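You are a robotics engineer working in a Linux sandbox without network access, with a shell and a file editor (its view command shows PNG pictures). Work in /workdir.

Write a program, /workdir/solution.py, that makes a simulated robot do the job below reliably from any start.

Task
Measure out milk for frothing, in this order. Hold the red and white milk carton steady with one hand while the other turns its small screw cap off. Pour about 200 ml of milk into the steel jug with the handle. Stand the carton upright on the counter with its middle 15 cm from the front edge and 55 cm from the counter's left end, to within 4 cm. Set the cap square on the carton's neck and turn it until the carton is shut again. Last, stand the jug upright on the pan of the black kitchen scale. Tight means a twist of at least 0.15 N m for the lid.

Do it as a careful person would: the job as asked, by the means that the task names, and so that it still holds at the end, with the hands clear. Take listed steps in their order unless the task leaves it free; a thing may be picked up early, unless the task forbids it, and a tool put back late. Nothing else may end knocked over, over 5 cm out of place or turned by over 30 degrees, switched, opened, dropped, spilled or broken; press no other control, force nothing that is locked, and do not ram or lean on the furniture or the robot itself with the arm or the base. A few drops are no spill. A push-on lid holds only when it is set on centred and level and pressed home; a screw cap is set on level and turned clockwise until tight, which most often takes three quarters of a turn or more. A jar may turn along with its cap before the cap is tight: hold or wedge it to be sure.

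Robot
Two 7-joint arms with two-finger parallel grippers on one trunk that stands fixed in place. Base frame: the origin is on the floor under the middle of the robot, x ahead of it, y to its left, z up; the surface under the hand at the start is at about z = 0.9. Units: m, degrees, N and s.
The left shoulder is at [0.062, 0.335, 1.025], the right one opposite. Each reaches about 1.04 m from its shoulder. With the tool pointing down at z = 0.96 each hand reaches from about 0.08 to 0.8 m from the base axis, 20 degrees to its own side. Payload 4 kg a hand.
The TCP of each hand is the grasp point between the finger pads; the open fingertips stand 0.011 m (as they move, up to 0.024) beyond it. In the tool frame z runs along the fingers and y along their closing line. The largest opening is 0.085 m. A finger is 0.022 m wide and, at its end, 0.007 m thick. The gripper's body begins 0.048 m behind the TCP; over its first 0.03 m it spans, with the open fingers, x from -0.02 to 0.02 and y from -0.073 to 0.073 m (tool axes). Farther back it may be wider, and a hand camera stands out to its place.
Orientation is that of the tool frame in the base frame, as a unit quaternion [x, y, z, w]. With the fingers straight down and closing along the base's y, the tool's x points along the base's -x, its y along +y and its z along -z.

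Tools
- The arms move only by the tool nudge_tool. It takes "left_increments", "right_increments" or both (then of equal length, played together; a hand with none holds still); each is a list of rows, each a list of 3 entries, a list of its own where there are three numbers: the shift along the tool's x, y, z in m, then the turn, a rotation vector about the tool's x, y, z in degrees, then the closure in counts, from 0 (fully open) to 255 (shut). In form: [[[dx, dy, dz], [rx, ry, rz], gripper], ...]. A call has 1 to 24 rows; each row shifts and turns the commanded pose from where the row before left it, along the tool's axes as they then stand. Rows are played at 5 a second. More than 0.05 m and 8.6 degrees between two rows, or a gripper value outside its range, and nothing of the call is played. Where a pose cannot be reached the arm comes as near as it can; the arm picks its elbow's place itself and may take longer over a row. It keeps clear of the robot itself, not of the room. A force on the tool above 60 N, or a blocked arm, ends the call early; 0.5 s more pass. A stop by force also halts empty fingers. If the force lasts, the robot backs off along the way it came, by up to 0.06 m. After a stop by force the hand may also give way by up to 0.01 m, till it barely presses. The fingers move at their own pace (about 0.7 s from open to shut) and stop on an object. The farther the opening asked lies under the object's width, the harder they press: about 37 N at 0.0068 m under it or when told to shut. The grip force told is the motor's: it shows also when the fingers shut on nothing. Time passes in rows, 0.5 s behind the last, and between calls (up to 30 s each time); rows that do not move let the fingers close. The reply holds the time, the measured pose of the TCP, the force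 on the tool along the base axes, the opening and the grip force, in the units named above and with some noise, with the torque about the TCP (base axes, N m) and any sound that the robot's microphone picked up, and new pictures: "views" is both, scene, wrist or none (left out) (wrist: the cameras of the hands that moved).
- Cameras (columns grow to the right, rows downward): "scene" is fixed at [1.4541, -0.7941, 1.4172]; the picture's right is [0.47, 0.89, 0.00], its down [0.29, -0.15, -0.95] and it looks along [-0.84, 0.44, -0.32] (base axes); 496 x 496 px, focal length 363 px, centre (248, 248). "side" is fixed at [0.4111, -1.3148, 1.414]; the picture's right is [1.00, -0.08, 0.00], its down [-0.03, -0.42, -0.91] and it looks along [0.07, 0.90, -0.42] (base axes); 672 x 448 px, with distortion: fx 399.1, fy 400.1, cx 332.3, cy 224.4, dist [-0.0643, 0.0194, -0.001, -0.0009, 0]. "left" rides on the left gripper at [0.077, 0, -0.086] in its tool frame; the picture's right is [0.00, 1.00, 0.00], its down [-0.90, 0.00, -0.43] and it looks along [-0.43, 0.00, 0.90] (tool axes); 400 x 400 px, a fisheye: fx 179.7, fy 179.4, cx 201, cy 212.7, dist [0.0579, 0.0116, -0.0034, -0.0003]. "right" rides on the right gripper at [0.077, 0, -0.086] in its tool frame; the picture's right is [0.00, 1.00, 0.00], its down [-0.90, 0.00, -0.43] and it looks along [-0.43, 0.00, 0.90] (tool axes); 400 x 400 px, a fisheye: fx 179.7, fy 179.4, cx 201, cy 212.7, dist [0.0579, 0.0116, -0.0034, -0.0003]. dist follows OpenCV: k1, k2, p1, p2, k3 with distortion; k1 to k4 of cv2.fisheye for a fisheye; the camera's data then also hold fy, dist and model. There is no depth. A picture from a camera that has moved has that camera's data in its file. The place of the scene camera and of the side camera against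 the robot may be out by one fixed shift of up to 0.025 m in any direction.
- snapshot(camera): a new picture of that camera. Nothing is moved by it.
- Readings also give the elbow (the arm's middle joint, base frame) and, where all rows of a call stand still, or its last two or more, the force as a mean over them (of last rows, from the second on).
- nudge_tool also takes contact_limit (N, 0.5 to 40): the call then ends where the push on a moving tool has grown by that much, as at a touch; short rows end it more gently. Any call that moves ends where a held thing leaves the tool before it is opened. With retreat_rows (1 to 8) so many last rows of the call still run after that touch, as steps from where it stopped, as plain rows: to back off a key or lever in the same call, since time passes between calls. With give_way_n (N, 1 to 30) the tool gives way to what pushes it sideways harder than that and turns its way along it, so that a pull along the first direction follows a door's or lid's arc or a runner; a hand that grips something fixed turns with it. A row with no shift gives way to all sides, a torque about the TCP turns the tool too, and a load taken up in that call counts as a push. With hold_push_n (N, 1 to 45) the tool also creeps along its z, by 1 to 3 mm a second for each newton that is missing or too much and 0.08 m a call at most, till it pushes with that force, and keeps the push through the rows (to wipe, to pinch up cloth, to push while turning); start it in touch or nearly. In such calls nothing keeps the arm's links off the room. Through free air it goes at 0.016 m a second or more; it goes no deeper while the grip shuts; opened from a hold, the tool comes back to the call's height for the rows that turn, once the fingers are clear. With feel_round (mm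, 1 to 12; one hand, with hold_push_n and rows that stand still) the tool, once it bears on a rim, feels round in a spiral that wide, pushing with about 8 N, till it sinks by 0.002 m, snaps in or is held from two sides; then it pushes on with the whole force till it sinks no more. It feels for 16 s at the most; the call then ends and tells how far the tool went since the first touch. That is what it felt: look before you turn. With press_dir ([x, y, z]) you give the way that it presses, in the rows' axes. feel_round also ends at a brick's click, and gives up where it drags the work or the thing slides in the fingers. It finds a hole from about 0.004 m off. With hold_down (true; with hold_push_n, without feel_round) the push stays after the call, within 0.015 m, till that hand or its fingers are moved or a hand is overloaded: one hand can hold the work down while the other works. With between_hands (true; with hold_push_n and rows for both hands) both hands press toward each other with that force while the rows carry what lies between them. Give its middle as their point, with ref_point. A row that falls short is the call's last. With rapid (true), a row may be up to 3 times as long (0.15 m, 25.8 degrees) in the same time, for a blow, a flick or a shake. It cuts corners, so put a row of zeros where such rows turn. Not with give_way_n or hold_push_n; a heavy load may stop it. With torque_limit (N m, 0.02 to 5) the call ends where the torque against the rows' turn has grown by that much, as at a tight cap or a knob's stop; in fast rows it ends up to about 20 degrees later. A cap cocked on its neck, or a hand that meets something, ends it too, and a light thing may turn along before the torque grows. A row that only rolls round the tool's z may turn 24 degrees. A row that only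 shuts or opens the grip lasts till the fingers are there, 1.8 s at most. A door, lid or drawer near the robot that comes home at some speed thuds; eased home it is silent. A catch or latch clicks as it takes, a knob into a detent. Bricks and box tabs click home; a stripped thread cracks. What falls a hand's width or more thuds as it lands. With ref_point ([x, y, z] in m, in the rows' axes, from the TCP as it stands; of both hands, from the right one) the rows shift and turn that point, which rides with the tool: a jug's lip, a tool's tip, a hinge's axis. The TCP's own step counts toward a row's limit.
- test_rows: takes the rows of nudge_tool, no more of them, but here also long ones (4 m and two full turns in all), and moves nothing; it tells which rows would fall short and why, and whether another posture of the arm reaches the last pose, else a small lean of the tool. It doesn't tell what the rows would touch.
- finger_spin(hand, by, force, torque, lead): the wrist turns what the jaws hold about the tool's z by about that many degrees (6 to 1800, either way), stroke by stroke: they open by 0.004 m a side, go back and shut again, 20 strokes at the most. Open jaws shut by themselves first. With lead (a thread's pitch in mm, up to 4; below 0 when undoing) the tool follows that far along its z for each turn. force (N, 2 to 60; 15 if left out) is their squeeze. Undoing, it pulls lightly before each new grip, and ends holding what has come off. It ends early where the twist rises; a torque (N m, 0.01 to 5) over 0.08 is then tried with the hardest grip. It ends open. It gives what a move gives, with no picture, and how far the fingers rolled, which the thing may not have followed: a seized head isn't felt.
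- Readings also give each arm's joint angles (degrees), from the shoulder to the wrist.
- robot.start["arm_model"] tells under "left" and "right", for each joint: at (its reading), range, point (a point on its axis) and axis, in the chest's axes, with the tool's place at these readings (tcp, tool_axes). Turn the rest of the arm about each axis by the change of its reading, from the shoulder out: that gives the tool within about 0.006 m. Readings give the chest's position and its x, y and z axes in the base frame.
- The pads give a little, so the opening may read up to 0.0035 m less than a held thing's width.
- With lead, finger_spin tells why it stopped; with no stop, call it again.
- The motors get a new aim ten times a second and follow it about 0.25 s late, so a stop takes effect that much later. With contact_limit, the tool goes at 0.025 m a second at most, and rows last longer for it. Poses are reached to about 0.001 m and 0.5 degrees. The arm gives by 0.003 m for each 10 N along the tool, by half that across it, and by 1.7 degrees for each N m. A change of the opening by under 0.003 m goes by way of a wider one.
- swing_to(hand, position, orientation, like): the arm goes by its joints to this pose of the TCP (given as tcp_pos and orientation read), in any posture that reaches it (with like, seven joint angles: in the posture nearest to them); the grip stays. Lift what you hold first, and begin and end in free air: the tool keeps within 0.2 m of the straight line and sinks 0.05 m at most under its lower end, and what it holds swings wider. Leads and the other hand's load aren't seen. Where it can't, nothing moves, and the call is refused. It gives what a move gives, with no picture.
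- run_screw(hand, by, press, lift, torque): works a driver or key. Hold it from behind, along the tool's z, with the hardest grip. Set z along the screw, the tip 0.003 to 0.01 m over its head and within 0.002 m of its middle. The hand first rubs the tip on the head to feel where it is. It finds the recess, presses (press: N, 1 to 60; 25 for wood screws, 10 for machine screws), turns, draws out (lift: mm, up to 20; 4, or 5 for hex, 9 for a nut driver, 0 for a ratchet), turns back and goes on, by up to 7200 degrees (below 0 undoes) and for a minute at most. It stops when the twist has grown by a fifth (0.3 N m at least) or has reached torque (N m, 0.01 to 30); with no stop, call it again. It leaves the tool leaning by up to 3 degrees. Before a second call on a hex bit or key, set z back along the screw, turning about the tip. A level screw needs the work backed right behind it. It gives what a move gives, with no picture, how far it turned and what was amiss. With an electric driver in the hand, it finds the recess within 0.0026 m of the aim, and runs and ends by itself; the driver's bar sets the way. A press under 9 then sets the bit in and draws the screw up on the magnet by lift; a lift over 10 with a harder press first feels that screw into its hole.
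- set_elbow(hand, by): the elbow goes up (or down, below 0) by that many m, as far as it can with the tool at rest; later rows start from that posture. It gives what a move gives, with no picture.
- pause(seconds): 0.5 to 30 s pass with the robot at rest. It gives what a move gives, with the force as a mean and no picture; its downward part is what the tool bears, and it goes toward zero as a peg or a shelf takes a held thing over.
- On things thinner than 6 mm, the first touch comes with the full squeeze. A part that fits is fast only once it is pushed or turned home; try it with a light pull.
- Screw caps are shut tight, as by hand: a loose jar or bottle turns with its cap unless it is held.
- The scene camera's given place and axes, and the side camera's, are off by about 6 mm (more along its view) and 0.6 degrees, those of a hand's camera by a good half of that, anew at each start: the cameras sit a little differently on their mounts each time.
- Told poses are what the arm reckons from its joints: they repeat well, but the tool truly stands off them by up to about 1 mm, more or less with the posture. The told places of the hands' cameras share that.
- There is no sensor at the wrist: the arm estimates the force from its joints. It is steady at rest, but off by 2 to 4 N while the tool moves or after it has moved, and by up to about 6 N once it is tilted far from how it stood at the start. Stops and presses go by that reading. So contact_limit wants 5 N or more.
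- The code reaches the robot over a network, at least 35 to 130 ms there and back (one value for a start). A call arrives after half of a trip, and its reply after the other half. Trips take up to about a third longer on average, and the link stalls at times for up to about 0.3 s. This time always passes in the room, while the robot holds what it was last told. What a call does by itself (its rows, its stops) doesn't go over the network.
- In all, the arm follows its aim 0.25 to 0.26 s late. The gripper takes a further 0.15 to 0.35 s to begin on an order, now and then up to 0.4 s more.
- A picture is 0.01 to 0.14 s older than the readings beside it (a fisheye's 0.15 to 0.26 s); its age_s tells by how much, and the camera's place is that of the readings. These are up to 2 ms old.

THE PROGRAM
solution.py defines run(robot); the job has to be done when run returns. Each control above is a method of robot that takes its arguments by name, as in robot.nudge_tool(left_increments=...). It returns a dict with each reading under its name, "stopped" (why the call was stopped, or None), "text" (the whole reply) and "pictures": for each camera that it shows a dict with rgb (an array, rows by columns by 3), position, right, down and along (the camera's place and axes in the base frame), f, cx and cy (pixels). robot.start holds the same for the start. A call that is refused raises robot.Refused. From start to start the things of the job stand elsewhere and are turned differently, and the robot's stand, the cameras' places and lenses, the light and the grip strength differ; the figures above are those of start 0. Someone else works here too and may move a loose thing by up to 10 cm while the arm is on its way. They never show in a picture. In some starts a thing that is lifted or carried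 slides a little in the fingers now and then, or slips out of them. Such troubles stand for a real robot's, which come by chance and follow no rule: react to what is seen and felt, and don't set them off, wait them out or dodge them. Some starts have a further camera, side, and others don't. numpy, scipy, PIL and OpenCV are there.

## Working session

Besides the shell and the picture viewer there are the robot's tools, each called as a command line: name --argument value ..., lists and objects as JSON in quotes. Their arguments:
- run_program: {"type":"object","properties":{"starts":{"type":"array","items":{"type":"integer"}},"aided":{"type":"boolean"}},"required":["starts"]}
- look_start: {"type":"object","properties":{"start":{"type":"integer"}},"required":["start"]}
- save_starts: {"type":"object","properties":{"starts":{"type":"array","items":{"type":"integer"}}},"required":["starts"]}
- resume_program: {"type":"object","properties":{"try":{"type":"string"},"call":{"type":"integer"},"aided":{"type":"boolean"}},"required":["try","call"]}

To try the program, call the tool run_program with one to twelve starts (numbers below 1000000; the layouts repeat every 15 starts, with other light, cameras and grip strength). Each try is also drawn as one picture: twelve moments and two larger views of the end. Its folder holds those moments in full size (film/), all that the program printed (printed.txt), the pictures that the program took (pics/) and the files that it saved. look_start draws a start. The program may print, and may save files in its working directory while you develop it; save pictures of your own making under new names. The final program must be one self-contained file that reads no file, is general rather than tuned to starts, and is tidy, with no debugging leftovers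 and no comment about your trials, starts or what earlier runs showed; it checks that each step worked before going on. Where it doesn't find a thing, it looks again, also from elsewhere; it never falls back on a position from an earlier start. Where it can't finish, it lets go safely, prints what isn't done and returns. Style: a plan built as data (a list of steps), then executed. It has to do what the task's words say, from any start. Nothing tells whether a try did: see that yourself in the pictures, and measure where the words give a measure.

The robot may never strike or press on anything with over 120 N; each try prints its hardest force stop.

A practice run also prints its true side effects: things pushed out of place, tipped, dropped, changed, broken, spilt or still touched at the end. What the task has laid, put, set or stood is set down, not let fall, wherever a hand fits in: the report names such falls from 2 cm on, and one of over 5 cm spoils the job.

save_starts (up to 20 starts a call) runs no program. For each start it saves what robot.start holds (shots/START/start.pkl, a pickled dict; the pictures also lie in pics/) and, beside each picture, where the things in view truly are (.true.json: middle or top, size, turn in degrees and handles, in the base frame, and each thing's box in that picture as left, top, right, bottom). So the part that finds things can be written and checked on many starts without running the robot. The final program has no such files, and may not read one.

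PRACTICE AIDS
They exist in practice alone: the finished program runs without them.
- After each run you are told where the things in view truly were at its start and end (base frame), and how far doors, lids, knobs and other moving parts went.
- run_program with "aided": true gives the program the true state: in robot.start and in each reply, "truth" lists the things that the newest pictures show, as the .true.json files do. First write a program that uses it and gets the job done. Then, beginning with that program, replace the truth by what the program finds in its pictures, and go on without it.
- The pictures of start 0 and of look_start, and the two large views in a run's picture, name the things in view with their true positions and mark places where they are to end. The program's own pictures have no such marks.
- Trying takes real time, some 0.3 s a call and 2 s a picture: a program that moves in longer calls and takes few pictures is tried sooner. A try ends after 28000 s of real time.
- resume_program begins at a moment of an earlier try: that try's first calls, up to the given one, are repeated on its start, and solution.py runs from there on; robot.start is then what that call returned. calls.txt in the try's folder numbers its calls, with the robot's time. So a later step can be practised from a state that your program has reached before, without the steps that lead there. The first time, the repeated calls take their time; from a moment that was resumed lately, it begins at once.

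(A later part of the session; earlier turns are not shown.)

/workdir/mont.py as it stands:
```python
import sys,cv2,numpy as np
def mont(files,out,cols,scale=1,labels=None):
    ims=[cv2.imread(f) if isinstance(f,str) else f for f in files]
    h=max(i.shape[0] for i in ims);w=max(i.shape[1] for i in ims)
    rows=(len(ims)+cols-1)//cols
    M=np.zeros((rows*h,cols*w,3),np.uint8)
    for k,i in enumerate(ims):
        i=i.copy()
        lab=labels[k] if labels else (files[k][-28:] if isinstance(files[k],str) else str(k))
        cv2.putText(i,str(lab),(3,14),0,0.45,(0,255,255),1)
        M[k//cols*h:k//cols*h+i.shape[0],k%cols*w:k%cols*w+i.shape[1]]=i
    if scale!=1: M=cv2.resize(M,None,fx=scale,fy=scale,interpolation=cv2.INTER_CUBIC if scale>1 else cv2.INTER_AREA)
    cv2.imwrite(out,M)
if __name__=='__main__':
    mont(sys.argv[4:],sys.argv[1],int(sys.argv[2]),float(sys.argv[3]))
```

```bash
cd /workdir && cat src/vision.py src/dev.py && cat vt.py t21.py t6.py ss.py
```

```text
# ---------------------------------------------------------------- reading pictures

class View:
    """A picture of a hand's fisheye camera, read by places in the room."""

    def __init__(self, picture, shift=(0.0, 0.0, 0.0)):
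        self.picture = picture
        self.image = np.asarray(picture["rgb"], np.float32)
        self.position = np.array(picture["position"]) + shift
        self.axes = np.array([picture["right"], picture["down"], picture["along"]])

    def pixels(self, points):
        """Columns and rows of points, counted from the picture's centre."""
        x, y, z = np.moveaxis((points - self.position) @ self.axes.T, -1, 0)
        radius = np.hypot(x, y) + 1e-9
        angle = np.arctan2(radius, z)
        scale = angle * np.polyval([*self.picture["dist"][::-1], 1.0], angle ** 2) / radius
        return self.picture["f"] * x * scale, self.picture["fy"] * y * scale

    def colours(self, points):
        column, row = self.pixels(points)
        where = np.stack([column + self.picture["cx"], row + self.picture["cy"]], -1).astype(np.float32)
        found = cv2.remap(self.image, where.reshape(-1, where.shape[-2], 2), None, cv2.INTER_LINEAR)
        return found.reshape(points.shape)

    def shows(self, points):
        """Which points lie inside the picture and are not behind the open fingers."""
        column, row = self.pixels(points)
        return (np.hypot(column, row) < 195) & ((row < 20) | ((row < 70) & (np.abs(column) < 50)))


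def level_grid(low, high, z, cell):
    """Points of a level rectangle, indexed by x, then y."""
    xs, ys = np.arange(low[0], high[0], cell), np.arange(low[1], high[1], cell)
    return np.stack(np.meshgrid(xs, ys, [z], indexing="ij"), -1)[:, :, 0]


def redness(rgb):
    red, green, blue = np.moveaxis(rgb, -1, 0)
    return np.clip((red - 2 * green + blue) / (red + green + blue + 40) / 0.3 - 0.1, 0, 1)


def woodiness(rgb):
    red, _, blue = np.moveaxis(rgb, -1, 0)
    return np.clip((red - blue) / (red + blue + 20) / 0.5, 0, 1)


def brightness(rgb):
    return np.log(rgb.mean(-1) + 10)


def greyness(rgb):
    """High on dull steel and black plastic, low on wood and on anything pale."""
    return 1 - 0.6 * woodiness(rgb) - 0.6 * np.clip(rgb[..., 0] / 200, 0, 1)


def turned(points, yaw):
    return points @ Rotation.from_euler("z", yaw, degrees=True).as_matrix().T


def outline(corners, spacing=0.003):
    """Points along a line that runs anticlockwise round a thing, and their outward normals."""
    corners = np.array(corners, float)
    length = np.r_[0, np.cumsum(np.linalg.norm(np.diff(corners, axis=0), axis=1))]
    marks = np.linspace(0, length[-1], round(length[-1] / spacing) + 1)
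    ends = np.stack([np.interp(marks, length, c) for c in corners.T], -1)
    normals = np.cross(np.diff(ends, axis=0), [0, 0, 1])
    return np.stack([(ends[1:] + ends[:-1]) / 2, normals / np.linalg.norm(normals, axis=1)[:, None]])


def ring(radius, first=0, last=360):
    return [(*radius * heading(a), 0) for a in np.linspace(first, last, 40)]


def box(length, width):
    return [(x * length / 2, y * width / 2, 0) for x, y in ((1, 1), (-1, 1), (-1, -1), (1, -1), (1, 1))]


Look = namedtuple("Look", "edge feature period slack")    # feature: what is high inside the edge
Seen = namedtuple("Seen", "xy yaw size quality")
Slide = namedtuple("Slide", "down pitch quality")

CARTON_LOOK = Look(outline(box(0.0685, 0.0685)), redness, 90, 0.002)
COLLAR_LOOK = Look(outline(ring(0.0167), 0.002), lambda rgb: 1 - redness(rgb), 10, 0.0)
CAP_LOOK = Look(outline(ring(CAP_RADIUS), 0.002), redness, 10, 0.0)
SCALE_LOOK = Look(outline(box(0.22, 0.168), 0.008), greyness, 180, 0.003)
SPOUT = [(-0.045, 0.005, 0), (-0.045, -0.005, 0)]
NEAR_RIM_LOOK = Look(outline(ring(JUG_MOUTH, 85, 138) + SPOUT + ring(JUG_MOUTH, 222, 275)), brightness, 360, 0.0)
JUG_LOOK = Look(np.concatenate([
    outline(ring(JUG_MOUTH, 20, 138) + SPOUT + ring(JUG_MOUTH, 222, 340)),
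    outline([(0.041, -0.008, -0.012), (0.06, -0.008, -0.012), (0.078, -0.008, -0.025)]),
    outline([(0.078, 0.008, -0.025), (0.06, 0.008, -0.012), (0.041, 0.008, -0.012)])], 1), greyness, 360, 0.0)

Thing = namedtuple("Thing", "name look top width lookouts")
CARTON = Thing("carton", CARTON_LOOK, CARTON_TOP, 0.067, (-0.33, -0.18, -0.48))
JUG = Thing("jug", JUG_LOOK, JUG_TOP, 0.073, (0.0, -0.15, 0.06))
JUG_ON_PAN = JUG._replace(look=NEAR_RIM_LOOK, top=JUG_TOP + PAN - COUNTER)
CAP = Thing("cap", CAP_LOOK, COUNTER + CAP_HEIGHT, 2 * CAP_RADIUS, (-0.48, -0.6))
SCALE = Thing("scale", SCALE_LOOK, PAN, None, (0.0, 0.06, -0.06))


def search(view, look, z, low, high, cell=0.002):
    """Matches of a thing's outline at height z with their middles in a rectangle, the best first."""
    pad = int(np.linalg.norm(look.edge[0], axis=1).max() / cell) + 4
    grid = level_grid(np.array(low) - pad * cell, np.array(high) + pad * cell, z, cell)
    shown = view.shows(grid)
    feature = ndimage.gaussian_filter(look.feature(view.colours(grid)), 1.0)
    slopes = [slope * shown for slope in np.gradient(np.asarray(feature, np.float32))]
    yaws = np.arange(0, look.period, 10)
    matches = 0
    for axis, slope in enumerate(slopes):
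        kernels = np.zeros((len(yaws), 2 * pad + 1, 2 * pad + 1), np.float32)
        for kernel, yaw in zip(kernels, yaws):
            points, normals = turned(look.edge, yaw)
            np.add.at(kernel, tuple(np.round(points[:, :2] / cell + pad).astype(int).T), -normals[:, axis])
        matches = matches + np.array([cv2.matchTemplate(slope, kernel, cv2.TM_CCORR) for kernel in kernels])
    peaks = np.argwhere(matches == ndimage.maximum_filter(matches, 9, mode=("wrap", "nearest", "nearest")))
    peaks = sorted(peaks, key=lambda peak: -matches[tuple(peak)])[:20]
    fits = [refine(view, look, z, grid[i + pad, j + pad, :2], yaws[k]) for k, i, j in peaks]
    fits.sort(key=lambda seen: -seen.quality)
    return [seen for i, seen in enumerate(fits) if all(np.linalg.norm(seen.xy - b.xy) > 0.04 for b in fits[:i])]


def refine(view, look, z, xy, yaw):
    """Fit an outline closely. The quality is the share of it that lies on a clear edge."""
    fit = np.array([*xy, yaw, 1.0])
    pixel = np.linalg.norm(view.position - [*xy, z]) / view.picture["f"]
    slack = 1.2 * pixel + look.slack
    for reach in np.array([6, 5, 4, 3, 3]) + round(look.slack / pixel):
        points, normals = turned(look.edge, fit[2])
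        points = fit[3] * points
        places = points + [*fit[:2], z]
        offsets = np.linspace(-reach, reach, 4 * reach + 1)[:, None] * pixel
        profile = look.feature(view.colours(places + offsets[..., None] * normals))
        fall = np.clip(profile[:-3] - profile[3:], 1e-3, None) ** 4
        found = (fall * (offsets[:-3] + offsets[3:]) / 2).sum(0) / fall.sum(0)
        clear = (profile[:2 * reach].mean(0) - profile[-2 * reach:].mean(0) > 0.1) & view.shows(places)
        moves = np.c_[normals[:, :2], np.radians(np.cross(points, normals)[:, 2]), (points * normals).sum(1)]
        miss = found
        for tolerance in (3.0, 1.5, 0.8):
            weights = clear / (1 + (miss / (tolerance * slack)) ** 2)
            change = np.linalg.lstsq(moves * weights[:, None], found * weights, rcond=1e-5)[0]
            miss = found - moves @ change
        fit += np.clip(change, [-0.01, -0.01, -8, 0.88 - fit[3]], [0.01, 0.01, 8, 1.12 - fit[3]])
    return Seen(fit[:2], wrap(fit[2], look.period), fit[3], np.mean(clear & (np.abs(miss) < slack)))


def locate(view, thing, near):
    """A thing seen from close above. The carton's middle is taken from its white collar."""
    seen = search(view, thing.look, thing.top, near - 0.05, near + 0.05)[0]
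    if thing is CARTON:
        collar = refine(view, COLLAR_LOOK, CARTON_TOP + 0.004, seen.xy, 0)
        return seen._replace(xy=collar.xy) if collar.quality > 0.8 else seen
    return seen


def is_capped(view, xy):
    """Whether the carton shows its red cap, and not its white neck."""
    return redness(view.colours(outline(ring(0.0112))[0] + [*xy, NECK_TOP])).mean() > 0.5


def camera_error(sights):
    """How far the camera sits off its told place, in tool axes, from fits of the carton's top
    seen from straight above at several azimuths. Also gives how badly the fits disagree."""
    rows = np.vstack([np.c_[np.eye(2), -turn[:2, :2]] for turn, _, _ in sights])
    places = np.concatenate([seen.xy for _, _, seen in sights])
    solved = np.linalg.lstsq(rows, places, rcond=None)[0]
    nearer = np.median([height * (1 - 1 / seen.size) for _, height, seen in sights])
    return np.r_[solved[2:], nearer], np.abs(rows @ solved - places).max()


def strongest_step(view, feature, grid):
    """Where along a grid's first index a feature rises most, and by how much."""
    shown = view.shows(grid)
    values = np.ma.array(feature(view.colours(grid)), mask=~shown)
    rise = np.ma.median(values[4:] - values[:-4], axis=1).filled(0) * (shown[4:] & shown[:-4]).any(1)
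    index = ndimage.gaussian_filter1d(rise, 1.0).argmax()
    return grid[index + 2, 0], rise[index]


def carton_slide(before, now):
    """How the carton has slid along the left tool's x and pitched about its y, from the print on
    its near side in two views in the tool frame."""
    face = level_grid([0.0, -0.028], [0.1, 0.029], -CARTON_WIDTH / 2, 0.0015)

    def pattern(view, millimetres, pitch):
        turn = Rotation.from_euler("y", pitch, degrees=True).as_matrix()
        green = np.log(view.colours((face + [millimetres / 1000, 0, 0]) @ turn.T)[..., 1] + 30)
        detail = ndimage.gaussian_filter(green, 1.0) - ndimage.gaussian_filter(green, 6.0)
        return detail / (np.linalg.norm(detail) + 1e-6)

    def mismatch(change):
        return 0.002 * abs(change[1]) - np.sum(reference * pattern(now, *change))

    reference = pattern(before, 0, 0)
    guess = min(((x, pitch) for x in range(-40, 7, 2) for pitch in range(-24, 25, 2)), key=mismatch)
    fit = optimize.minimize(mismatch, guess, method="Nelder-Mead",
                            options={"initial_simplex": guess + np.eye(3, 2), "xatol": 0.1})
    return Slide(-fit.x[0] / 1000, fit.x[1], -fit.fun)


def milk_level(view, xy):
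    """The height at which the milk, which lies in shade, meets the jug's far wall, and how clearly."""
    heights = np.arange(COUNTER + 0.008, COUNTER + 0.085, 0.001)
    radii = np.interp(heights - COUNTER, [0.005, 0.045, 0.09], [0.041, 0.0385, 0.0355])
    away = bearing(view.position, xy)
    wall = np.array([[(*(xy + radius * heading(away + angle)), z) for angle in range(-20, 50, 2)]
                     for z, radius in zip(heights, radii)])
    light = view.colours(wall).mean((1, 2))
    rise = ndimage.gaussian_filter1d(light / light[-12:].mean(), 3.0, order=1)
    weights = np.clip(rise - 0.5 * rise.max(), 1e-9, None)
    return weights @ heights / weights.sum(), rise.max()


# ---- development only
import pickle, time, sys, traceback
class Spy:
    def __init__(s, robot):
        s._r = robot; s.start = robot.start; s.Refused = robot.Refused; s.n = 0; s.last = robot.start; s.t0 = time.time()
    def __getattr__(s, name):
        f = getattr(s._r, name)
        def call(**k):
            t0 = time.time(); r = f(**k); dt = time.time() - t0
            names = [fr.name for fr in traceback.extract_stack()[:-1]]
            names = [n for n in names[names.index('carry_out') + 1:] if n not in ('look', 'look_at_load', 'play', 'go', '<lambda>')] if 'carry_out' in names else ['x']
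            if name == 'snapshot':
                s.n += 1; cam = k['camera']; tag = '.'.join(names[:1] + names[1:][-1:])
                hand = getattr(JOB[0], cam)
                pickle.dump(dict(pic=r['pictures'][cam], last={a: b for a, b in s.last.items() if a not in ('pictures','arm_model')}, truth=r.get('truth'), cam=cam, cal=hand.camera_shift), open(f'snap_{s.n:03d}_{tag}.pkl', 'wb'))
                short = {'milk carton': 'C', 'lid': 'L', 'steel milk jug': 'J'}
                tt = ' '.join(f"{short[t['name']]}{t['centre']}{t['yaw']:.0f}/{t['tilt']}" for t in r.get('truth') or [] if t['name'] in short).replace(', ', ',')
                print(f'  snap {s.n} {tag}', tt)
            elif 'time' in r:
                s.last = r
                h = k.get('hand') or ('left' if 'left_increments' in k or name == 'pause' else 'right')
                ex = ' | '.join(l for l in r['text'].split('\n') if not l.startswith(('left_', 'right_', 'chest', 'time', 'head pan')) and 'joints allow' not in l)
                ex = ex.replace("the force on the tool changed by as much as was asked; the commanded pose now lies on the row's line, as far along as the tool got", 'FORCE')
                tilt = np.degrees(np.arccos(min(1, Rotation.from_quat(r[h + '_orientation']).as_matrix()[2, 0])))
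                print(f"  {r['time']:.1f} {'.'.join(names[:1] + names[1:][-1:])} {h[0]} ({dt:.0f}s) P{r[h+'_tcp_pos']} J{[round(a) for a in r[h+'_joint angles']]} F{r[h+'_ft_force']} w{r[h+'_width']} g{r[h+'_grasp_force']}".replace(', ', ','), f't{tilt:.2f}' if h == 'left' else '', ex[:200])
            return r
        return call
JOB = []
def _traced(f):
    def g(*a, **k):
        r = f(*a, **k); print('    =', f.__name__, ' '.join(str(np.round(np.asarray(x, float), 4)) for x in (r if isinstance(r, tuple) else (r,)))); return r
    return g
for _n in ('locate', 'carton_slide', 'milk_level', 'camera_error', 'strongest_step', 'is_capped'): globals()[_n] = _traced(globals()[_n])
_init = Job.__init__
def _new(self, robot): _init(self, robot); JOB.append(self)
Job.__init__ = _new
def display(job):
    S = job.seen['jug'].xy
    job.right.go(eye(S + [-0.16, -0.03], 1.15, 15, 45)); job.right.look()
def capwide(job):
    job.fly(lookout(-0.48)); job.right.look()
PLAN.append(Step('display', display, ()))
_ws = Job.watch_slide
def watch_slide(self):
    _ws(self)
    if self.left.aim[5] < -20:
        last = self.seen['jug']; r = refine(self.right.look(), JUG.look, JUG.top, last.xy, last.yaw)
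        print('    = pourjug', round(self.left.aim[5]), round(r.quality, 2), np.round((r.xy - last.xy) * 1000, 1))
Job.watch_slide = watch_slide
_cf = Job.confirm
def confirm(self, thing, *a, **k):
    global refine
    keep = refine; refine = _traced(keep)
    try: _cf(self, thing, *a, **k)
    finally: refine = keep
Job.confirm = confirm
_run = run
def run(robot):
    spy = Spy(robot)
    try: _run(spy)
    except Exception: print(traceback.format_exc()[-900:])
    print('real', time.time() - spy.t0)
    print(' ' * 3000 + 'end')
import sys,glob,pickle,re,time
src=open('src/head.py').read()+''.join(open(f'src/{n}.py').read() for n in ('motion','vision','hand','job'))
exec(src)
def snaps(runs,pat):
    for d in sorted(glob.glob(runs)):
        for f in sorted(glob.glob(d+'/snap*.pkl')):
            tag=f.split('snap_')[1][4:-4]
            if re.fullmatch(pat,tag):
                s=pickle.load(open(f,'rb')); s['T']={t['name']:t for t in s['truth'] or []}; s['run']=d; s['tag']=tag; s['name']=d.split('/')[1].replace('_start','/')+' '+f.split('snap_')[1][:-4]
                s['R']=Rotation.from_quat(s['last'][s['cam']+'_orientation']).as_matrix()
                yield s
def jug(s):
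    t=s['T']['steel milk jug']; return np.array(t['centre'][:2])-0.0195*heading(t['yaw']), t['yaw'], t['centre'][2]+0.055
def ew(s):
    t=s['T']['counter front strip']['top']; return t[0]-0.13,t[1]+0.65
from vt import *
st=pickle.load(open('shots/0/start.pkl','rb'))
class Rb: start=st
job=Job(Rb); R=job.right
tcp,tool,pts,_=R.arm.forward(np.array(RIGHT_POSTURE,float)); print('dist joints to tcp',np.linalg.norm(pts-tcp,axis=1).round(3))
for tilt in (58,66,72,78):
  for az in (-10,0,10,20,30,40):
    out=[]
    for e,w,px in ((.35,.25,.40),(.4,.35,.44),(.35,.35,.42),(.4,.25,.44)):
        j=np.array([.525,w-.32]); pan=np.array([e+px,w-.15])
        c=eye(j,1.21,bearing(RIGHT_SHOULDER,j),15)
        R.aim=lookout(-.33); q=R.arm.follow(RIGHT_POSTURE,[R.aim]+R.route([lookout(0),c],.1,30)); R.aim=c
        g=pose(j,.972,az,tilt); P=pose(pan,.99,az,tilt); pre=shifted(g,[0,0,-.07])
        q1=R.arm.follow(q,R.route([raised(shifted(g,[0,0,-.08]),.06),pre],.03,8))
        if q1 is None: out.append('pre fails'); continue
        R.aim=pre; q2=R.arm.follow(q1,R.route([g,pose(pan-[.18,0],.99,az,tilt),P,shifted(P,[0,0,-.09])],.04,8))
        out.append(f"J4 {q1[3]:.0f} J5 {q1[4]:.0f} J6 {q1[5]:.0f} J7 {q1[6]:.0f} "+('ok' if q2 is not None else 'FAIL'))
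    print(tilt,az,' | '.join(out))
import sys,glob,pickle,numpy as np
sys.path.insert(0,'src')
from cam import *
from mont import mont
ims=[];labs=[]
for d in sorted(glob.glob(sys.argv[1])):
    for f in glob.glob(d+f'/snap*_display.pkl'):
        s=pickle.load(open(f,'rb'))
        T={t['name']:t for t in s['truth']}
        S=np.array(T['kitchen scale pan']['top'])
        lv=[l.split()[4] for l in open(d+'/printed.txt') if l.startswith('The jug holds')]
        ims.append(plane(s['pic'],S+[-0.095,0,0],[0,-1,0],[-1,0,0],0.08,0.0005)[80:240]); labs.append(d[5:]+' '+' '.join(lv))
mont(ims,'v/a.png',4,1,labs)
import sys,glob,pickle,numpy as np,re
from mont import mont
d=sys.argv[1]; pat=sys.argv[2]; cols=int(sys.argv[3]); sc=float(sys.argv[4]); rows=int(sys.argv[5]) if len(sys.argv)>5 else 400
F=[f for f in sorted(glob.glob(d+'/snap*.pkl')) if re.search(pat,f.split('/')[-1])]
mont([np.ascontiguousarray(pickle.load(open(f,'rb'))['pic']['rgb'][:rows,:,::-1]) for f in F],'v/a.png',cols,sc,[f.split('/')[-2].split('start')[1]+' '+f.split('/')[-1][5:-4] for f in F])
```

```bash
cd /workdir && ls runs | tail -20 && sed -n 120,150p runs/016_start1/calls.txt | cut -c1-200 && tail -40 runs/016_start1/printed.txt | cut -c1-260
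```

```text
012_start8
013_start1
013_start10
013_start11
013_start14
013_start6
013_start7
014_start1
014_start10
014_start11
014_start14
014_start6
014_start7
015_start11
016_start1
016_start10
016_start11
016_start2
016_start3
016_start4
120 268.9 s nudge_tool
121 269.0 s snapshot
122 271.7 s nudge_tool
123 271.8 s snapshot
124 274.0 s nudge_tool
125 274.1 s snapshot
126 278.1 s nudge_tool
127 278.2 s snapshot
128 281.5 s nudge_tool
129 283.4 s nudge_tool
130 284.5 s nudge_tool
131 286.1 s nudge_tool
132 287.6 s nudge_tool
133 289.2 s nudge_tool
134 290.9 s nudge_tool
135 292.0 s nudge_tool
136 292.1 s snapshot
137 294.5 s nudge_tool
138 296.0 s nudge_tool
139 296.8 s nudge_tool
140 299.7 s nudge_tool
141 303.8 s nudge_tool
142 312.3 s swing_to
143 314.0 s nudge_tool
144 317.5 s nudge_tool
145 317.6 s snapshot
146 318.6 s nudge_tool
147 318.6 s snapshot
148 320.2 s nudge_tool
149 320.2 s snapshot
150 321.0 s nudge_tool
  332.7 recover.jaws r (2s) P[0.4118,-0.075,1.262] J[20,5,-24,65,10,90,-21] F[-0.5,1.6,-0.2] w0.0853 g0.0  
  333.5 recover r (2s) P[0.411,-0.0742,1.2621] J[20,6,-24,65,11,91,-22] F[-0.9,0.8,0.5] w0.0853 g0.1  
  335.5 recover.swing r (4s) P[0.3973,-0.33,1.267] J[-3,-5,-2,72,-1,98,1] F[-0.8,0.9,0.0] w0.0853 g0.0  
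  337.2 recover.fly r (3s) P[0.3978,-0.4805,1.2676] J[-16,1,14,66,-8,100,29] F[-0.1,0.8,-0.2] w0.0853 g0.0  
  340.7 weigh.fly r (5s) P[0.4159,-0.0159,1.2613] J[26,11,-29,60,16,90,-25] F[-1.1,0.0,-0.4] w0.0853 g0.1  
  snap 51 weigh.scan C[0.506,-0.304,1.016]-135/0 J[0.621,0.084,0.967]82/77 L[0.506,-0.304,1.131]138/0
  341.8 weigh.fly r (1s) P[0.4148,0.0425,1.2616] J[36,18,-29,50,22,94,-32] F[-0.6,0.0,0.4] w0.0853 g0.1  
  snap 52 weigh.scan C[0.506,-0.304,1.016]-135/0 J[0.621,0.084,0.967]82/77 L[0.506,-0.304,1.131]138/0
  343.5 weigh.fly r (2s) P[0.4108,-0.0739,1.262] J[19,6,-26,65,11,91,-22] F[-0.9,0.7,-0.7] w0.0853 g0.2  
  snap 53 weigh.scan C[0.506,-0.304,1.016]-135/0 J[0.621,0.084,0.967]82/77 L[0.506,-0.304,1.131]138/0
While trying to stand the jug on the scale: the scale is not to be seen
  344.3 recover.jaws r (1s) P[0.4109,-0.0742,1.2623] J[19,6,-26,65,11,91,-22] F[-0.5,0.8,-0.1] w0.0853 g0.0  
  345.1 recover r (1s) P[0.4109,-0.0742,1.2622] J[19,6,-26,65,11,91,-22] F[-0.6,0.7,0.1] w0.0853 g0.0  
  347.1 recover.swing r (3s) P[0.3978,-0.3303,1.2669] J[-5,-4,-4,72,-1,98,1] F[-0.6,0.5,0.3] w0.0853 g0.1  
  348.8 recover.fly r (3s) P[0.3973,-0.4801,1.2675] J[-17,1,13,67,-8,99,29] F[-0.4,-0.4,0.5] w0.0853 g0.1  
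  352.2 weigh.fly r (5s) P[0.4158,-0.0163,1.2617] J[28,11,-25,59,15,91,-25] F[-1.3,1.1,-0.3] w0.0853 g0.0  
  snap 54 weigh.scan C[0.506,-0.304,1.016]-135/0 J[0.621,0.084,0.967]82/77 L[0.506,-0.304,1.131]138/0
  353.2 weigh.fly r (2s) P[0.4143,0.0441,1.2618] J[38,18,-26,51,21,94,-31] F[-2.2,0.1,-0.3] w0.0853 g0.1  
  snap 55 weigh.scan C[0.506,-0.304,1.016]-135/0 J[0.621,0.084,0.967]82/77 L[0.506,-0.304,1.131]138/0
  354.9 weigh.fly r (3s) P[0.4111,-0.0757,1.2621] J[22,6,-22,65,10,90,-21] F[-1.0,0.5,0.0] w0.0853 g0.0  
  snap 56 weigh.scan C[0.506,-0.304,1.016]-135/0 J[0.621,0.084,0.967]82/77 L[0.506,-0.304,1.131]138/0
While trying to stand the jug on the scale: the scale is not to be seen
  355.8 recover.jaws r (1s) P[0.4112,-0.0748,1.2618] J[22,6,-22,65,10,91,-21] F[-1.6,0.6,-0.2] w0.0853 g0.1  
  356.5 recover r (1s) P[0.4113,-0.0749,1.2628] J[22,6,-22,65,10,91,-21] F[-0.9,1.0,-0.3] w0.0853 g0.0  
  358.5 recover.swing r (3s) P[0.3974,-0.3299,1.2676] J[-2,-4,-1,72,0,98,1] F[-0.7,0.7,-0.5] w0.0853 g0.1  
  360.2 recover.fly r (4s) P[0.3977,-0.4798,1.2668] J[-14,1,16,67,-8,99,28] F[0.5,-0.4,0.7] w0.0853 g0.0  
  363.6 weigh.fly r (8s) P[0.4138,-0.0165,1.2609] J[27,11,-27,59,15,91,-25] F[-1.6,0.1,-0.1] w0.0853 g0.0  
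  snap 57 weigh.scan C[0.506,-0.304,1.016]-135/0 J[0.621,0.084,0.967]82/77 L[0.506,-0.304,1.131]138/0
  364.6 weigh.fly r (2s) P[0.4146,0.0429,1.2617] J[37,18,-27,50,22,95,-31] F[-1.7,0.3,-0.9] w0.0853 g0.0  
  snap 58 weigh.scan C[0.506,-0.304,1.016]-135/0 J[0.621,0.084,0.967]82/77 L[0.506,-0.304,1.131]138/0
  366.3 weigh.fly r (4s) P[0.4109,-0.0748,1.2617] J[20,5,-24,65,10,90,-21] F[-1.0,0.3,0.3] w0.0853 g0.1  
  snap 59 weigh.scan C[0.506,-0.304,1.016]-135/0 J[0.621,0.084,0.967]82/77 L[0.506,-0.304,1.131]138/0
While trying to stand the jug on the scale: the scale is not to be seen
  367.1 recover.jaws r (1s) P[0.4111,-0.0743,1.2615] J[20,6,-24,65,10,90,-21] F[-0.9,0.8,0.0] w0.0853 g0.1  
  367.9 recover r (1s) P[0.4109,-0.0744,1.2624] J[21,6,-24,65,10,91,-22] F[-1.0,0.7,-0.1] w0.0853 g0.0  
  369.9 recover.swing r (4s) P[0.3978,-0.3302,1.2668] J[-3,-4,-2,72,-1,98,0] F[-1.1,1.2,0.2] w0.0853 g0.0  
  371.6 recover.fly r (3s) P[0.3984,-0.4801,1.2681] J[-16,1,15,67,-8,100,29] F[-2.1,1.4,-0.1] w0.0853 g0.1  
Not done: stand the jug on the scale; display
real 1106.5051529407501
                                                                                                                                                                                                                                                                    
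```

```bash
cd /workdir && grep -n "weigh" runs/016_start1/printed.txt | sed -n 1,32p | cut -c1-230; grep -n "weigh.carry\|weigh.go\|weigh.take\|weigh.jaws\|weigh.feel\|weigh.settle" runs/016_start{2,3,4,10,11}/printed.txt | cut -c1-200 | awk -F: '{print $1": "$3}' | sed 's/runs.016_//; s/.printed.txt//' | head -90
```

```text
160:  271.7 weigh.fly r (4s) P[0.4145,-0.0168,1.2617] J[34,10,-17,60,12,90,-23] F[-1.0,0.4,0.6] w0.0853 g0.0  
161:  snap 41 weigh.scan C[0.506,-0.304,1.016]-135/0 J[0.535,-0.059,0.955]53/0 L[0.506,-0.304,1.131]138/0
162:  274.0 weigh.fly r (3s) P[0.478,-0.1009,1.107] J[18,12,-13,84,3,69,-2] F[-0.9,0.3,0.0] w0.0853 g0.1  
163:  snap 42 weigh.inspect C[0.506,-0.304,1.016]-135/0 J[0.535,-0.059,0.955]53/0 L[0.506,-0.304,1.131]138/0
165:  278.1 weigh.bring_jug r (5s) P[0.4745,-0.1145,1.0252] J[20,4,8,140,-127,30,146] F[-2.3,2.1,-0.7] w0.0853 g0.0  
166:  snap 43 weigh.confirm C[0.506,-0.304,1.016]-135/0 J[0.535,-0.059,0.955]53/0 L[0.506,-0.304,1.131]138/0
168:  281.5 weigh.feel r (4s) P[0.5201,-0.0763,0.9881] J[29,17,14,135,-140,35,155] F[-2.3,1.3,-1.2] w0.0853 g0.1  
169:  283.4 weigh.jaws r (4s) P[0.5201,-0.0768,0.9883] J[29,17,14,135,-140,36,155] F[-2.2,1.0,1.2] w0.0744 g40.2  
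170:  284.5 weigh.carry r (2s) P[0.5205,-0.0766,1.002] J[28,14,12,133,-135,32,150] F[-3.4,2.6,-6.3] w0.0744 g39.8  
171:  286.1 weigh.carry r (3s) P[0.5328,-0.0329,1.0037] J[36,17,13,129,-144,28,153] F[-2.4,1.5,-4.6] w0.0744 g40.8  
172:  287.6 weigh.carry r (3s) P[0.5454,0.0097,1.0033] J[45,20,18,124,-148,26,152] F[-2.8,1.2,-5.5] w0.0744 g40.2  
173:  289.2 weigh.carry r (3s) P[0.5587,0.0523,1.0033] J[52,24,22,118,-150,22,148] F[-2.1,1.8,-4.6] w0.0744 g40.9  
174:  290.9 weigh.carry r (3s) P[0.5714,0.0952,1.0028] J[57,28,24,111,-148,19,142] F[-3.3,1.3,-4.8] w0.0744 g40.8  
175:  292.0 weigh.carry r (3s) P[0.5719,0.0943,1.021] J[55,26,22,110,-145,16,140] F[-3.0,2.2,-5.2] w0.0744 g40.4  
176:  snap 44 weigh.confirm C[0.506,-0.304,1.016]-135/0 J[0.587,0.112,0.987]53/0 L[0.506,-0.304,1.131]138/0
178:  294.5 weigh.carry r (31s) P[0.6097,0.0966,1.0227] J[48,28,16,104,-141,14,139] F[-3.0,1.9,-0.1] w0.0 g33.1  stopped in row 5 (right hand): the held thing left the tool; the commanded pose is now the measured one
186:  317.5 weigh.fly r (15s) P[0.4131,-0.0164,1.259] J[28,11,-26,60,14,90,-24] F[-1.1,0.4,0.4] w0.0853 g0.0  
187:  snap 45 weigh.scan C[0.506,-0.304,1.016]-135/0 J[0.621,0.084,0.967]82/77 L[0.506,-0.304,1.131]138/0
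188:  318.6 weigh.fly r (2s) P[0.4145,0.043,1.2617] J[37,18,-26,50,21,95,-31] F[-1.9,0.3,-0.4] w0.0853 g0.0  
189:  snap 46 weigh.scan C[0.506,-0.304,1.016]-135/0 J[0.621,0.084,0.967]82/77 L[0.506,-0.304,1.131]138/0
190:  320.2 weigh.fly r (3s) P[0.4109,-0.0747,1.2622] J[22,5,-23,65,10,90,-22] F[-1.1,0.9,-0.3] w0.0853 g0.1  
191:  snap 47 weigh.scan C[0.506,-0.304,1.016]-135/0 J[0.621,0.084,0.967]82/77 L[0.506,-0.304,1.131]138/0
197:  329.2 weigh.fly r (6s) P[0.4149,-0.0153,1.2607] J[27,11,-27,60,15,91,-25] F[-1.1,0.2,-0.2] w0.0853 g0.1  
198:  snap 48 weigh.scan C[0.506,-0.304,1.016]-135/0 J[0.621,0.084,0.967]82/77 L[0.506,-0.304,1.131]138/0
199:  330.2 weigh.fly r (2s) P[0.4143,0.043,1.2613] J[37,18,-28,50,22,95,-32] F[-2.2,-1.1,0.2] w0.0853 g0.0  
200:  snap 49 weigh.scan C[0.506,-0.304,1.016]-135/0 J[0.621,0.084,0.967]82/77 L[0.506,-0.304,1.131]138/0
201:  331.9 weigh.fly r (3s) P[0.4118,-0.0755,1.2621] J[20,5,-24,65,10,90,-21] F[-0.5,2.3,-0.4] w0.0853 g0.0  
202:  snap 50 weigh.scan C[0.506,-0.304,1.016]-135/0 J[0.621,0.084,0.967]82/77 L[0.506,-0.304,1.131]138/0
208:  340.7 weigh.fly r (5s) P[0.4159,-0.0159,1.2613] J[26,11,-29,60,16,90,-25] F[-1.1,0.0,-0.4] w0.0853 g0.1  
209:  snap 51 weigh.scan C[0.506,-0.304,1.016]-135/0 J[0.621,0.084,0.967]82/77 L[0.506,-0.304,1.131]138/0
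210:  341.8 weigh.fly r (1s) P[0.4148,0.0425,1.2616] J[36,18,-29,50,22,94,-32] F[-0.6,0.0,0.4] w0.0853 g0.1  
211:  snap 52 weigh.scan C[0.506,-0.304,1.016]-135/0 J[0.621,0.084,0.967]82/77 L[0.506,-0.304,1.131]138/0
start2:   279.9 weigh.feel r (6s) P[0.5198,-0.0182,0.9883] J[44,19,20,131,-150,32,156] F[-2.2,1.0,1.9] w0.0851 g0.1  
start2:   281.5 weigh.jaws r (4s) P[0.52,-0.0184,0.988] J[44,19,20,131,-150,32,156] F[-2.7,0.1,1.5] w0.0744 g31.3  
start2:   282.7 weigh.carry r (3s) P[0.5199,-0.0188,1.0029] J[44,17,19,130,-148,28,154] F[-2.0,0.2,-3.0] w0.0744 g30.9  
start2:   284.2 weigh.carry r (4s) P[0.533,0.0231,1.003] J[52,20,24,125,-149,26,150] F[-2.5,1.0,-4.3] w0.0744 g30.5  
start2:   285.8 weigh.carry r (4s) P[0.5466,0.0645,1.0029] J[59,24,27,118,-150,22,146] F[-1.0,0.7,-3.4] w0.0744 g30.7  
start2:   287.3 weigh.carry r (4s) P[0.5608,0.1046,1.003] J[62,28,28,112,-149,19,141] F[-3.0,-0.7,-4.5] w0.0744 g30.7  
start2:   289.0 weigh.carry r (4s) P[0.5727,0.1473,1.0029] J[63,32,27,105,-148,16,137] F[-2.0,0.7,-2.8] w0.0744 g30.6  
start2:   290.2 weigh.carry r (4s) P[0.5735,0.1474,1.0221] J[61,30,24,103,-145,11,136] F[-2.0,0.4,-5.5] w0.0744 g31.1  
start2:   291.8 weigh.carry r (5s) P[0.6114,0.1475,1.0201] J[52,32,16,98,-146,9,140] F[-3.2,1.8,-2.8] w0.0744 g30.5  
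start2:   293.3 weigh.carry r (4s) P[0.6489,0.147,1.0215] J[41,35,4,91,-137,6,137] F[-1.3,-0.2,-3.5] w0.0744 g30.6  
start2:   295.0 weigh.carry r (3s) P[0.6877,0.1477,1.0202] J[30,39,-9,84,-131,-1,137] F[-2.3,0.0,-2.1] w0.0744 g30.6  
start2:   296.7 weigh.carry r (5s) P[0.725,0.1471,1.0217] J[25,43,-16,77,-128,-5,139] F[-2.8,1.0,-4.2] w0.0744 g30.8  
start2:   299.0 weigh.carry r (4s) P[0.7631,0.1488,1.0224] J[18,50,-30,68,-126,-12,147] F[-1.5,-0.8,-2.7] w0.0744 g30.2  
start2:   301.1 weigh.feel r (5s) P[0.7633,0.1462,1.006] J[19,50,-26,69,-124,-9,143] F[-3.9,2.4,-0.8] w0.0744 g30.6  stopped in row 5 (right hand)
start2:   303.0 weigh.jaws r (5s) P[0.7633,0.1462,1.0051] J[19,50,-25,69,-124,-9,142] F[-3.0,2.5,-0.1] w0.0851 g0.1  
start3:   576.8 weigh.feel r (5s) P[0.521,-0.0655,0.9873] J[15,17,-6,133,-149,30,165] F[-0.8,-0.2,-2.5] w0.0851 g0.0  
start3:   578.4 weigh.jaws r (3s) P[0.5211,-0.0655,0.9882] J[15,17,-6,133,-150,30,165] F[-1.1,0.0,0.7] w0.0744 g34.0  
start3:   579.6 weigh.carry r (3s) P[0.5209,-0.0655,1.0026] J[16,15,-4,132,-144,28,159] F[-0.9,-0.4,-6.1] w0.0744 g34.1  
start3:   581.9 weigh.carry r (8s) P[0.533,-0.0236,1.0025] J[31,18,5,128,-151,26,160] F[-2.0,-0.6,-4.5] w0.0744 g34.5  
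start3:   583.5 weigh.carry r (4s) P[0.5462,0.0191,1.0037] J[44,21,15,123,-152,24,155] F[-1.7,-0.4,-6.2] w0.0744 g34.6  
start3:   585.0 weigh.carry r (5s) P[0.5587,0.0612,1.0027] J[54,25,23,117,-150,22,147] F[-0.7,-1.3,-5.1] w0.0744 g34.4  
start3:   586.6 weigh.carry r (6s) P[0.5704,0.104,1.0032] J[59,29,25,110,-149,18,142] F[-2.0,-0.2,-5.4] w0.0744 g34.6  
start3:   588.5 weigh.carry r (6s) P[0.5698,0.1033,1.0199] J[58,27,24,110,-146,16,140] F[-1.0,-1.0,-6.0] w0.0744 g34.6  
start3:   590.2 weigh.carry r (4s) P[0.6104,0.1031,1.0215] J[48,29,16,103,-138,14,135] F[-3.1,-0.7,-5.5] w0.0744 g34.8  
start3:   591.8 weigh.carry r (4s) P[0.6459,0.1046,1.0209] J[38,32,6,97,-131,10,132] F[-2.4,0.2,-6.6] w0.0744 g34.4  
start3:   593.5 weigh.carry r (5s) P[0.6851,0.1032,1.0213] J[29,36,-4,90,-122,6,128] F[-1.9,-1.2,-6.3] w0.0744 g33.9  
start3:   595.8 weigh.carry r (7s) P[0.7233,0.1038,1.0221] J[17,41,-22,82,-113,-3,128] F[-1.6,-0.8,-6.1] w0.0744 g34.2  
start3:   597.4 weigh.carry r (5s) P[0.7615,0.1029,1.0205] J[10,48,-34,74,-118,-10,142] F[-1.9,0.0,-5.6] w0.0744 g34.2  
start3:   599.0 weigh.feel r (5s) P[0.76,0.1038,1.0063] J[14,47,-27,76,-116,-5,137] F[0.5,-0.8,-0.1] w0.0744 g34.5  
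start3:   601.3 weigh.jaws r (7s) P[0.7604,0.1032,1.0054] J[14,48,-28,76,-116,-6,137] F[-1.7,-1.0,-1.3] w0.0851 g0.0  
start4:   301.8 weigh.feel r (5s) P[0.5203,-0.0725,0.9883] J[34,17,19,134,-137,36,151] F[-3.2,0.7,-1.2] w0.0851 g0.0  
start4:   303.5 weigh.jaws r (4s) P[0.5204,-0.0724,0.9886] J[34,17,19,134,-137,36,151] F[-3.0,0.7,-1.6] w0.0745 g28.9  
start4:   304.7 weigh.carry r (5s) P[0.52,-0.0724,1.0024] J[34,14,18,134,-136,33,150] F[-3.4,1.1,-7.1] w0.0745 g28.9  
start4:   306.5 weigh.carry r (3s) P[0.5447,-0.0308,1.0035] J[38,18,17,127,-139,28,148] F[-1.3,-0.9,-4.2] w0.0745 g28.6  
start4:   308.4 weigh.carry r (3s) P[0.5708,0.0107,1.0027] J[42,23,18,120,-143,26,147] F[-1.7,-1.2,-5.4] w0.0745 g28.1  
start4:   310.4 weigh.carry r (5s) P[0.5961,0.0516,1.004] J[42,26,13,112,-145,20,147] F[-1.8,-0.5,-4.7] w0.0745 g28.5  
start4:   312.3 weigh.carry r (5s) P[0.6217,0.0932,1.0031] J[44,31,12,104,-144,16,144] F[-0.9,1.0,-4.8] w0.0745 g28.8  
start4:   313.5 weigh.carry r (2s) P[0.6229,0.0927,1.0213] J[40,29,7,102,-139,12,140] F[-1.8,0.5,-4.9] w0.0745 g29.4  
start4:   315.2 weigh.carry r (4s) P[0.6597,0.0936,1.0203] J[33,33,0,96,-132,9,136] F[-3.0,0.6,-5.0] w0.0745 g28.6  
start4:   317.0 weigh.carry r (5s) P[0.6982,0.093,1.0216] J[25,36,-9,89,-125,5,134] F[-0.2,1.3,-6.4] w0.0745 g28.7  
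start4:   318.7 weigh.carry r (4s) P[0.7356,0.0929,1.0206] J[14,43,-26,81,-118,-5,136] F[-2.7,1.2,-5.7] w0.0745 g28.7  
start4:   320.5 weigh.carry r (4s) P[0.7743,0.0929,1.0212] J[8,50,-37,72,-121,-12,148] F[0.1,1.9,-4.7] w0.0745 g28.5  
start4:   322.1 weigh.carry r (4s) P[0.8122,0.0941,1.0213] J[6,57,-47,62,-121,-19,158] F[-2.3,0.9,-6.2] w0.0745 g28.7  
start4:   323.8 weigh.feel r (4s) P[0.812,0.0928,1.0071] J[6,57,-44,64,-120,-15,154] F[0.2,0.6,1.7] w0.0745 g28.9  
start4:   325.8 weigh.jaws r (5s) P[0.8121,0.0927,1.0074] J[6,57,-44,64,-120,-15,154] F[-1.5,0.8,-2.2] w0.0851 g0.0  
start10:   340.4 weigh.feel r (5s) P[0.5204,-0.0647,0.9882] J[33,17,16,134,-140,35,154] F[-2.9,1.6,-2.5] w0.0849 g0.2  
start10:   342.4 weigh.jaws r (4s) P[0.5201,-0.0646,0.9884] J[33,17,16,134,-140,35,154] F[-3.1,1.8,-2.4] w0.0744 g43.3  
start10:   343.6 weigh.carry r (2s) P[0.5207,-0.0647,1.0022] J[33,15,15,133,-139,31,152] F[-2.1,1.7,-7.8] w0.0744 g43.6  
start10:   345.1 weigh.carry r (5s) P[0.5306,-0.0232,1.0039] J[39,17,15,129,-146,28,153] F[-1.2,2.1,-5.9] w0.0744 g44.1  
start10:   346.8 weigh.carry r (5s) P[0.5411,0.0191,1.0026] J[48,21,20,124,-149,25,152] F[-4.0,2.2,-6.5] w0.0744 g43.2  
start10:   348.4 weigh.carry r (6s) P[0.5507,0.0603,1.0026] J[57,24,26,118,-149,23,145] F[-1.6,1.7,-7.2] w0.0744 g44.1  
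start10:   350.0 weigh.carry r (5s) P[0.5619,0.101,1.0029] J[60,28,26,112,-149,19,143] F[-0.9,1.5,-6.8] w0.0735 g40.5  
start10:   351.6 weigh.carry r (4s) P[0.5725,0.1441,1.0087] J[62,31,25,105,-150,13,139] F[-1.5,1.9,-7.6] w0.0735 g39.9  
start10:   352.8 weigh.carry r (2s) P[0.5719,0.1429,1.0267] J[61,29,24,104,-148,11,138] F[-1.9,2.3,-7.6] w0.0735 g40.2  
start10:   354.5 weigh.carry r (3s) P[0.6107,0.1437,1.0257] J[51,31,15,98,-140,9,135] F[-1.8,2.1,-6.1] w0.0735 g40.3  
start10:   356.1 weigh.carry r (2s) P[0.6478,0.1434,1.026] J[42,34,6,92,-133,6,132] F[-2.0,2.7,-7.2] w0.0735 g40.2  
start10:   357.7 weigh.carry r (3s) P[0.6865,0.143,1.0267] J[32,38,-7,84,-126,0,131] F[-1.7,1.4,-6.5] w0.0735 g40.2  
start10:   360.0 weigh.carry r (6s) P[0.7229,0.1432,1.0278] J[23,43,-19,77,-133,-6,146] F[-1.5,1.7,-6.9] w0.0735 g40.0  
start10:   361.6 weigh.carry r (5s) P[0.7629,0.1437,1.0256] J[18,49,-28,68,-131,-12,151] F[-2.7,2.5,-7.3] w0.0735 g40.3  
start10:   363.8 weigh.feel r (7s) P[0.7625,0.143,1.0125] J[19,49,-25,70,-129,-8,148] F[-2.0,1.4,-4.2] w0.0735 g39.9  stopped in row 7 (right hand)
start10:   364.6 weigh.settle r (3s) P[0.7623,0.1426,1.0167] J[18,49,-27,69,-129,-11,149] F[-2.1,1.3,-6.5] w0.0735 g40.0  
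start10:   366.1 weigh.feel r (5s) P[0.7623,0.1441,1.0123] J[19,49,-25,70,-128,-8,146] F[-2.3,0.8,-3.5] w0.0735 g40.2  stopped in row 4 (right hand)
start10:   368.1 weigh.jaws r (4s) P[0.7626,0.1427,1.0115] J[18,50,-27,69,-128,-9,147] F[-2.7,1.0,-1.6] w0.0852 g0.1  
start11:   502.2 weigh.feel r (6s) P[0.5227,-0.0144,0.9883] J[36,19,8,130,-155,29,162] F[-0.1,0.3,-1.1] w0.0847 g0.1  
start11:   503.8 weigh.jaws r (4s) P[0.5226,-0.0151,0.9891] J[36,19,8,130,-155,30,162] F[0.1,0.3,1.0] w0.0745 g29.2  
start11:   504.9 weigh.carry r (3s) P[0.5217,-0.0144,1.0026] J[39,17,11,129,-153,26,159] F[0.3,-0.1,-4.9] w0.0745 g29.3  
start11:   506.7 weigh.carry r (6s) P[0.5296,0.0339,1.0027] J[53,21,22,124,-153,25,153] F[-0.5,0.1,-4.8] w0.0745 g29.9  
start11:   508.4 weigh.carry r (5s) P[0.5372,0.0812,1.0033] J[65,26,32,118,-150,22,143] F[-0.2,-0.1,-5.3] w0.0745 g29.7  
start11:   510.2 weigh.carry r (4s) P[0.5448,0.1301,1.0024] J[69,30,33,111,-153,17,140] F[-1.3,0.1,-5.7] w0.0745 g29.5  
start11:   511.9 weigh.carry r (4s) P[0.5528,0.1783,1.0026] J[70,34,31,103,-152,12,136] F[-0.7,0.5,-4.9] w0.0745 g29.9  
start11:   513.0 weigh.carry r (3s) P[0.5528,0.1785,1.0221] J[68,31,28,102,-149,9,136] F[0.1,1.0,-5.0] w0.0745 g30.3  
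start11:   514.6 weigh.carry r (4s) P[0.5899,0.1785,1.0195] J[60,33,22,96,-144,8,133] F[-0.1,0.7,-4.6] w0.0745 g29.9  
start11:   516.2 weigh.carry r (5s) P[0.6284,0.1783,1.0222] J[49,35,10,90,-137,4,131] F[0.3,-0.2,-4.8] w0.0745 g29.6  
start11:   518.5 weigh.carry r (6s) P[0.6666,0.1792,1.0213] J[41,39,2,84,-132,1,131] F[-1.5,0.0,-5.0] w0.0745 g29.6  
start11:   520.0 weigh.carry r (6s) P[0.7048,0.1786,1.0205] J[32,43,-10,76,-137,-5,144] F[-1.0,-1.1,-5.8] w0.0745 g29.3  
start11:   521.6 weigh.carry r (9s) P[0.742,0.1791,1.0216] J[26,48,-19,68,-134,-10,148] F[-0.5,0.3,-4.6] w0.0745 g29.7  
start11:   523.7 weigh.feel r (9s) P[0.7423,0.1784,1.0069] J[26,49,-18,69,-133,-8,146] F[-0.4,0.8,-1.6] w0.0745 g29.6  stopped in row 5 (right hand)
start11:   525.6 weigh.jaws r (4s) P[0.7423,0.1786,1.0061] J[26,49,-18,69,-133,-8,146] F[-0.9,0.6,-0.8] w0.0853 g0.1  
```

```bash
cd /workdir && python3 ss.py 'runs/016_start2' 'weigh|display' 3 1.0 && ls runs/016_start2 runs/016_start2/film | head -80
```

```text
runs/016_start2:
calls.txt
film
film.png
pics
printed.txt
snap_001_find_edge.scan.pkl
snap_002_find_end.scan.pkl
snap_003_calibrate.find.pkl
snap_004_calibrate.inspect.pkl
snap_005_calibrate.pkl
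snap_006_calibrate.pkl
snap_007_calibrate.pkl
snap_008_stage_carton.inspect.pkl
snap_009_stage_carton.confirm.pkl
snap_010_stage_carton.inspect.pkl
snap_011_stage_jug.find.pkl
snap_012_stage_jug.inspect.pkl
snap_013_stage_jug.inspect.pkl
snap_014_stage_jug.confirm.pkl
snap_015_stage_jug.inspect.pkl
snap_016_hold_carton.inspect.pkl
snap_017_hold_carton.confirm.pkl
snap_018_hold_carton.confirm.pkl
snap_019_hold_carton.grip_carton.pkl
snap_020_uncap.inspect.pkl
snap_021_uncap.pkl
snap_022_uncap.inspect.pkl
snap_023_pour.confirm.pkl
snap_024_pour.watch_slide.pkl
snap_025_pour.watch_slide.pkl
snap_026_pour.confirm.pkl
snap_027_pour.watch_slide.pkl
snap_028_pour.watch_slide.pkl
snap_029_pour.watch_slide.pkl
snap_030_pour.watch_slide.pkl
snap_031_stand_carton.watch_slide.pkl
snap_032_stand_carton.watch_slide.pkl
snap_033_stand_carton.watch_slide.pkl
snap_034_stand_carton.grip_carton.pkl
snap_035_stand_carton.inspect.pkl
snap_036_top_up.milk_in_jug.pkl
snap_037_recap.inspect.pkl
snap_038_recap.inspect.pkl
snap_039_recap.inspect.pkl
snap_040_recap.pkl
snap_041_leave_carton.inspect.pkl
snap_042_weigh.scan.pkl
snap_043_weigh.inspect.pkl
snap_044_weigh.confirm.pkl
snap_045_weigh.confirm.pkl
snap_046_weigh.confirm.pkl
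snap_047_display.pkl
solution.py

runs/016_start2/film:
00_0s.png
01_15s.png
02_32s.png
03_47s.png
04_66s.png
05_78s.png
06_133s.png
07_152s.png
08_185s.png
09_207s.png
10_280s.png
11_306s.png
```

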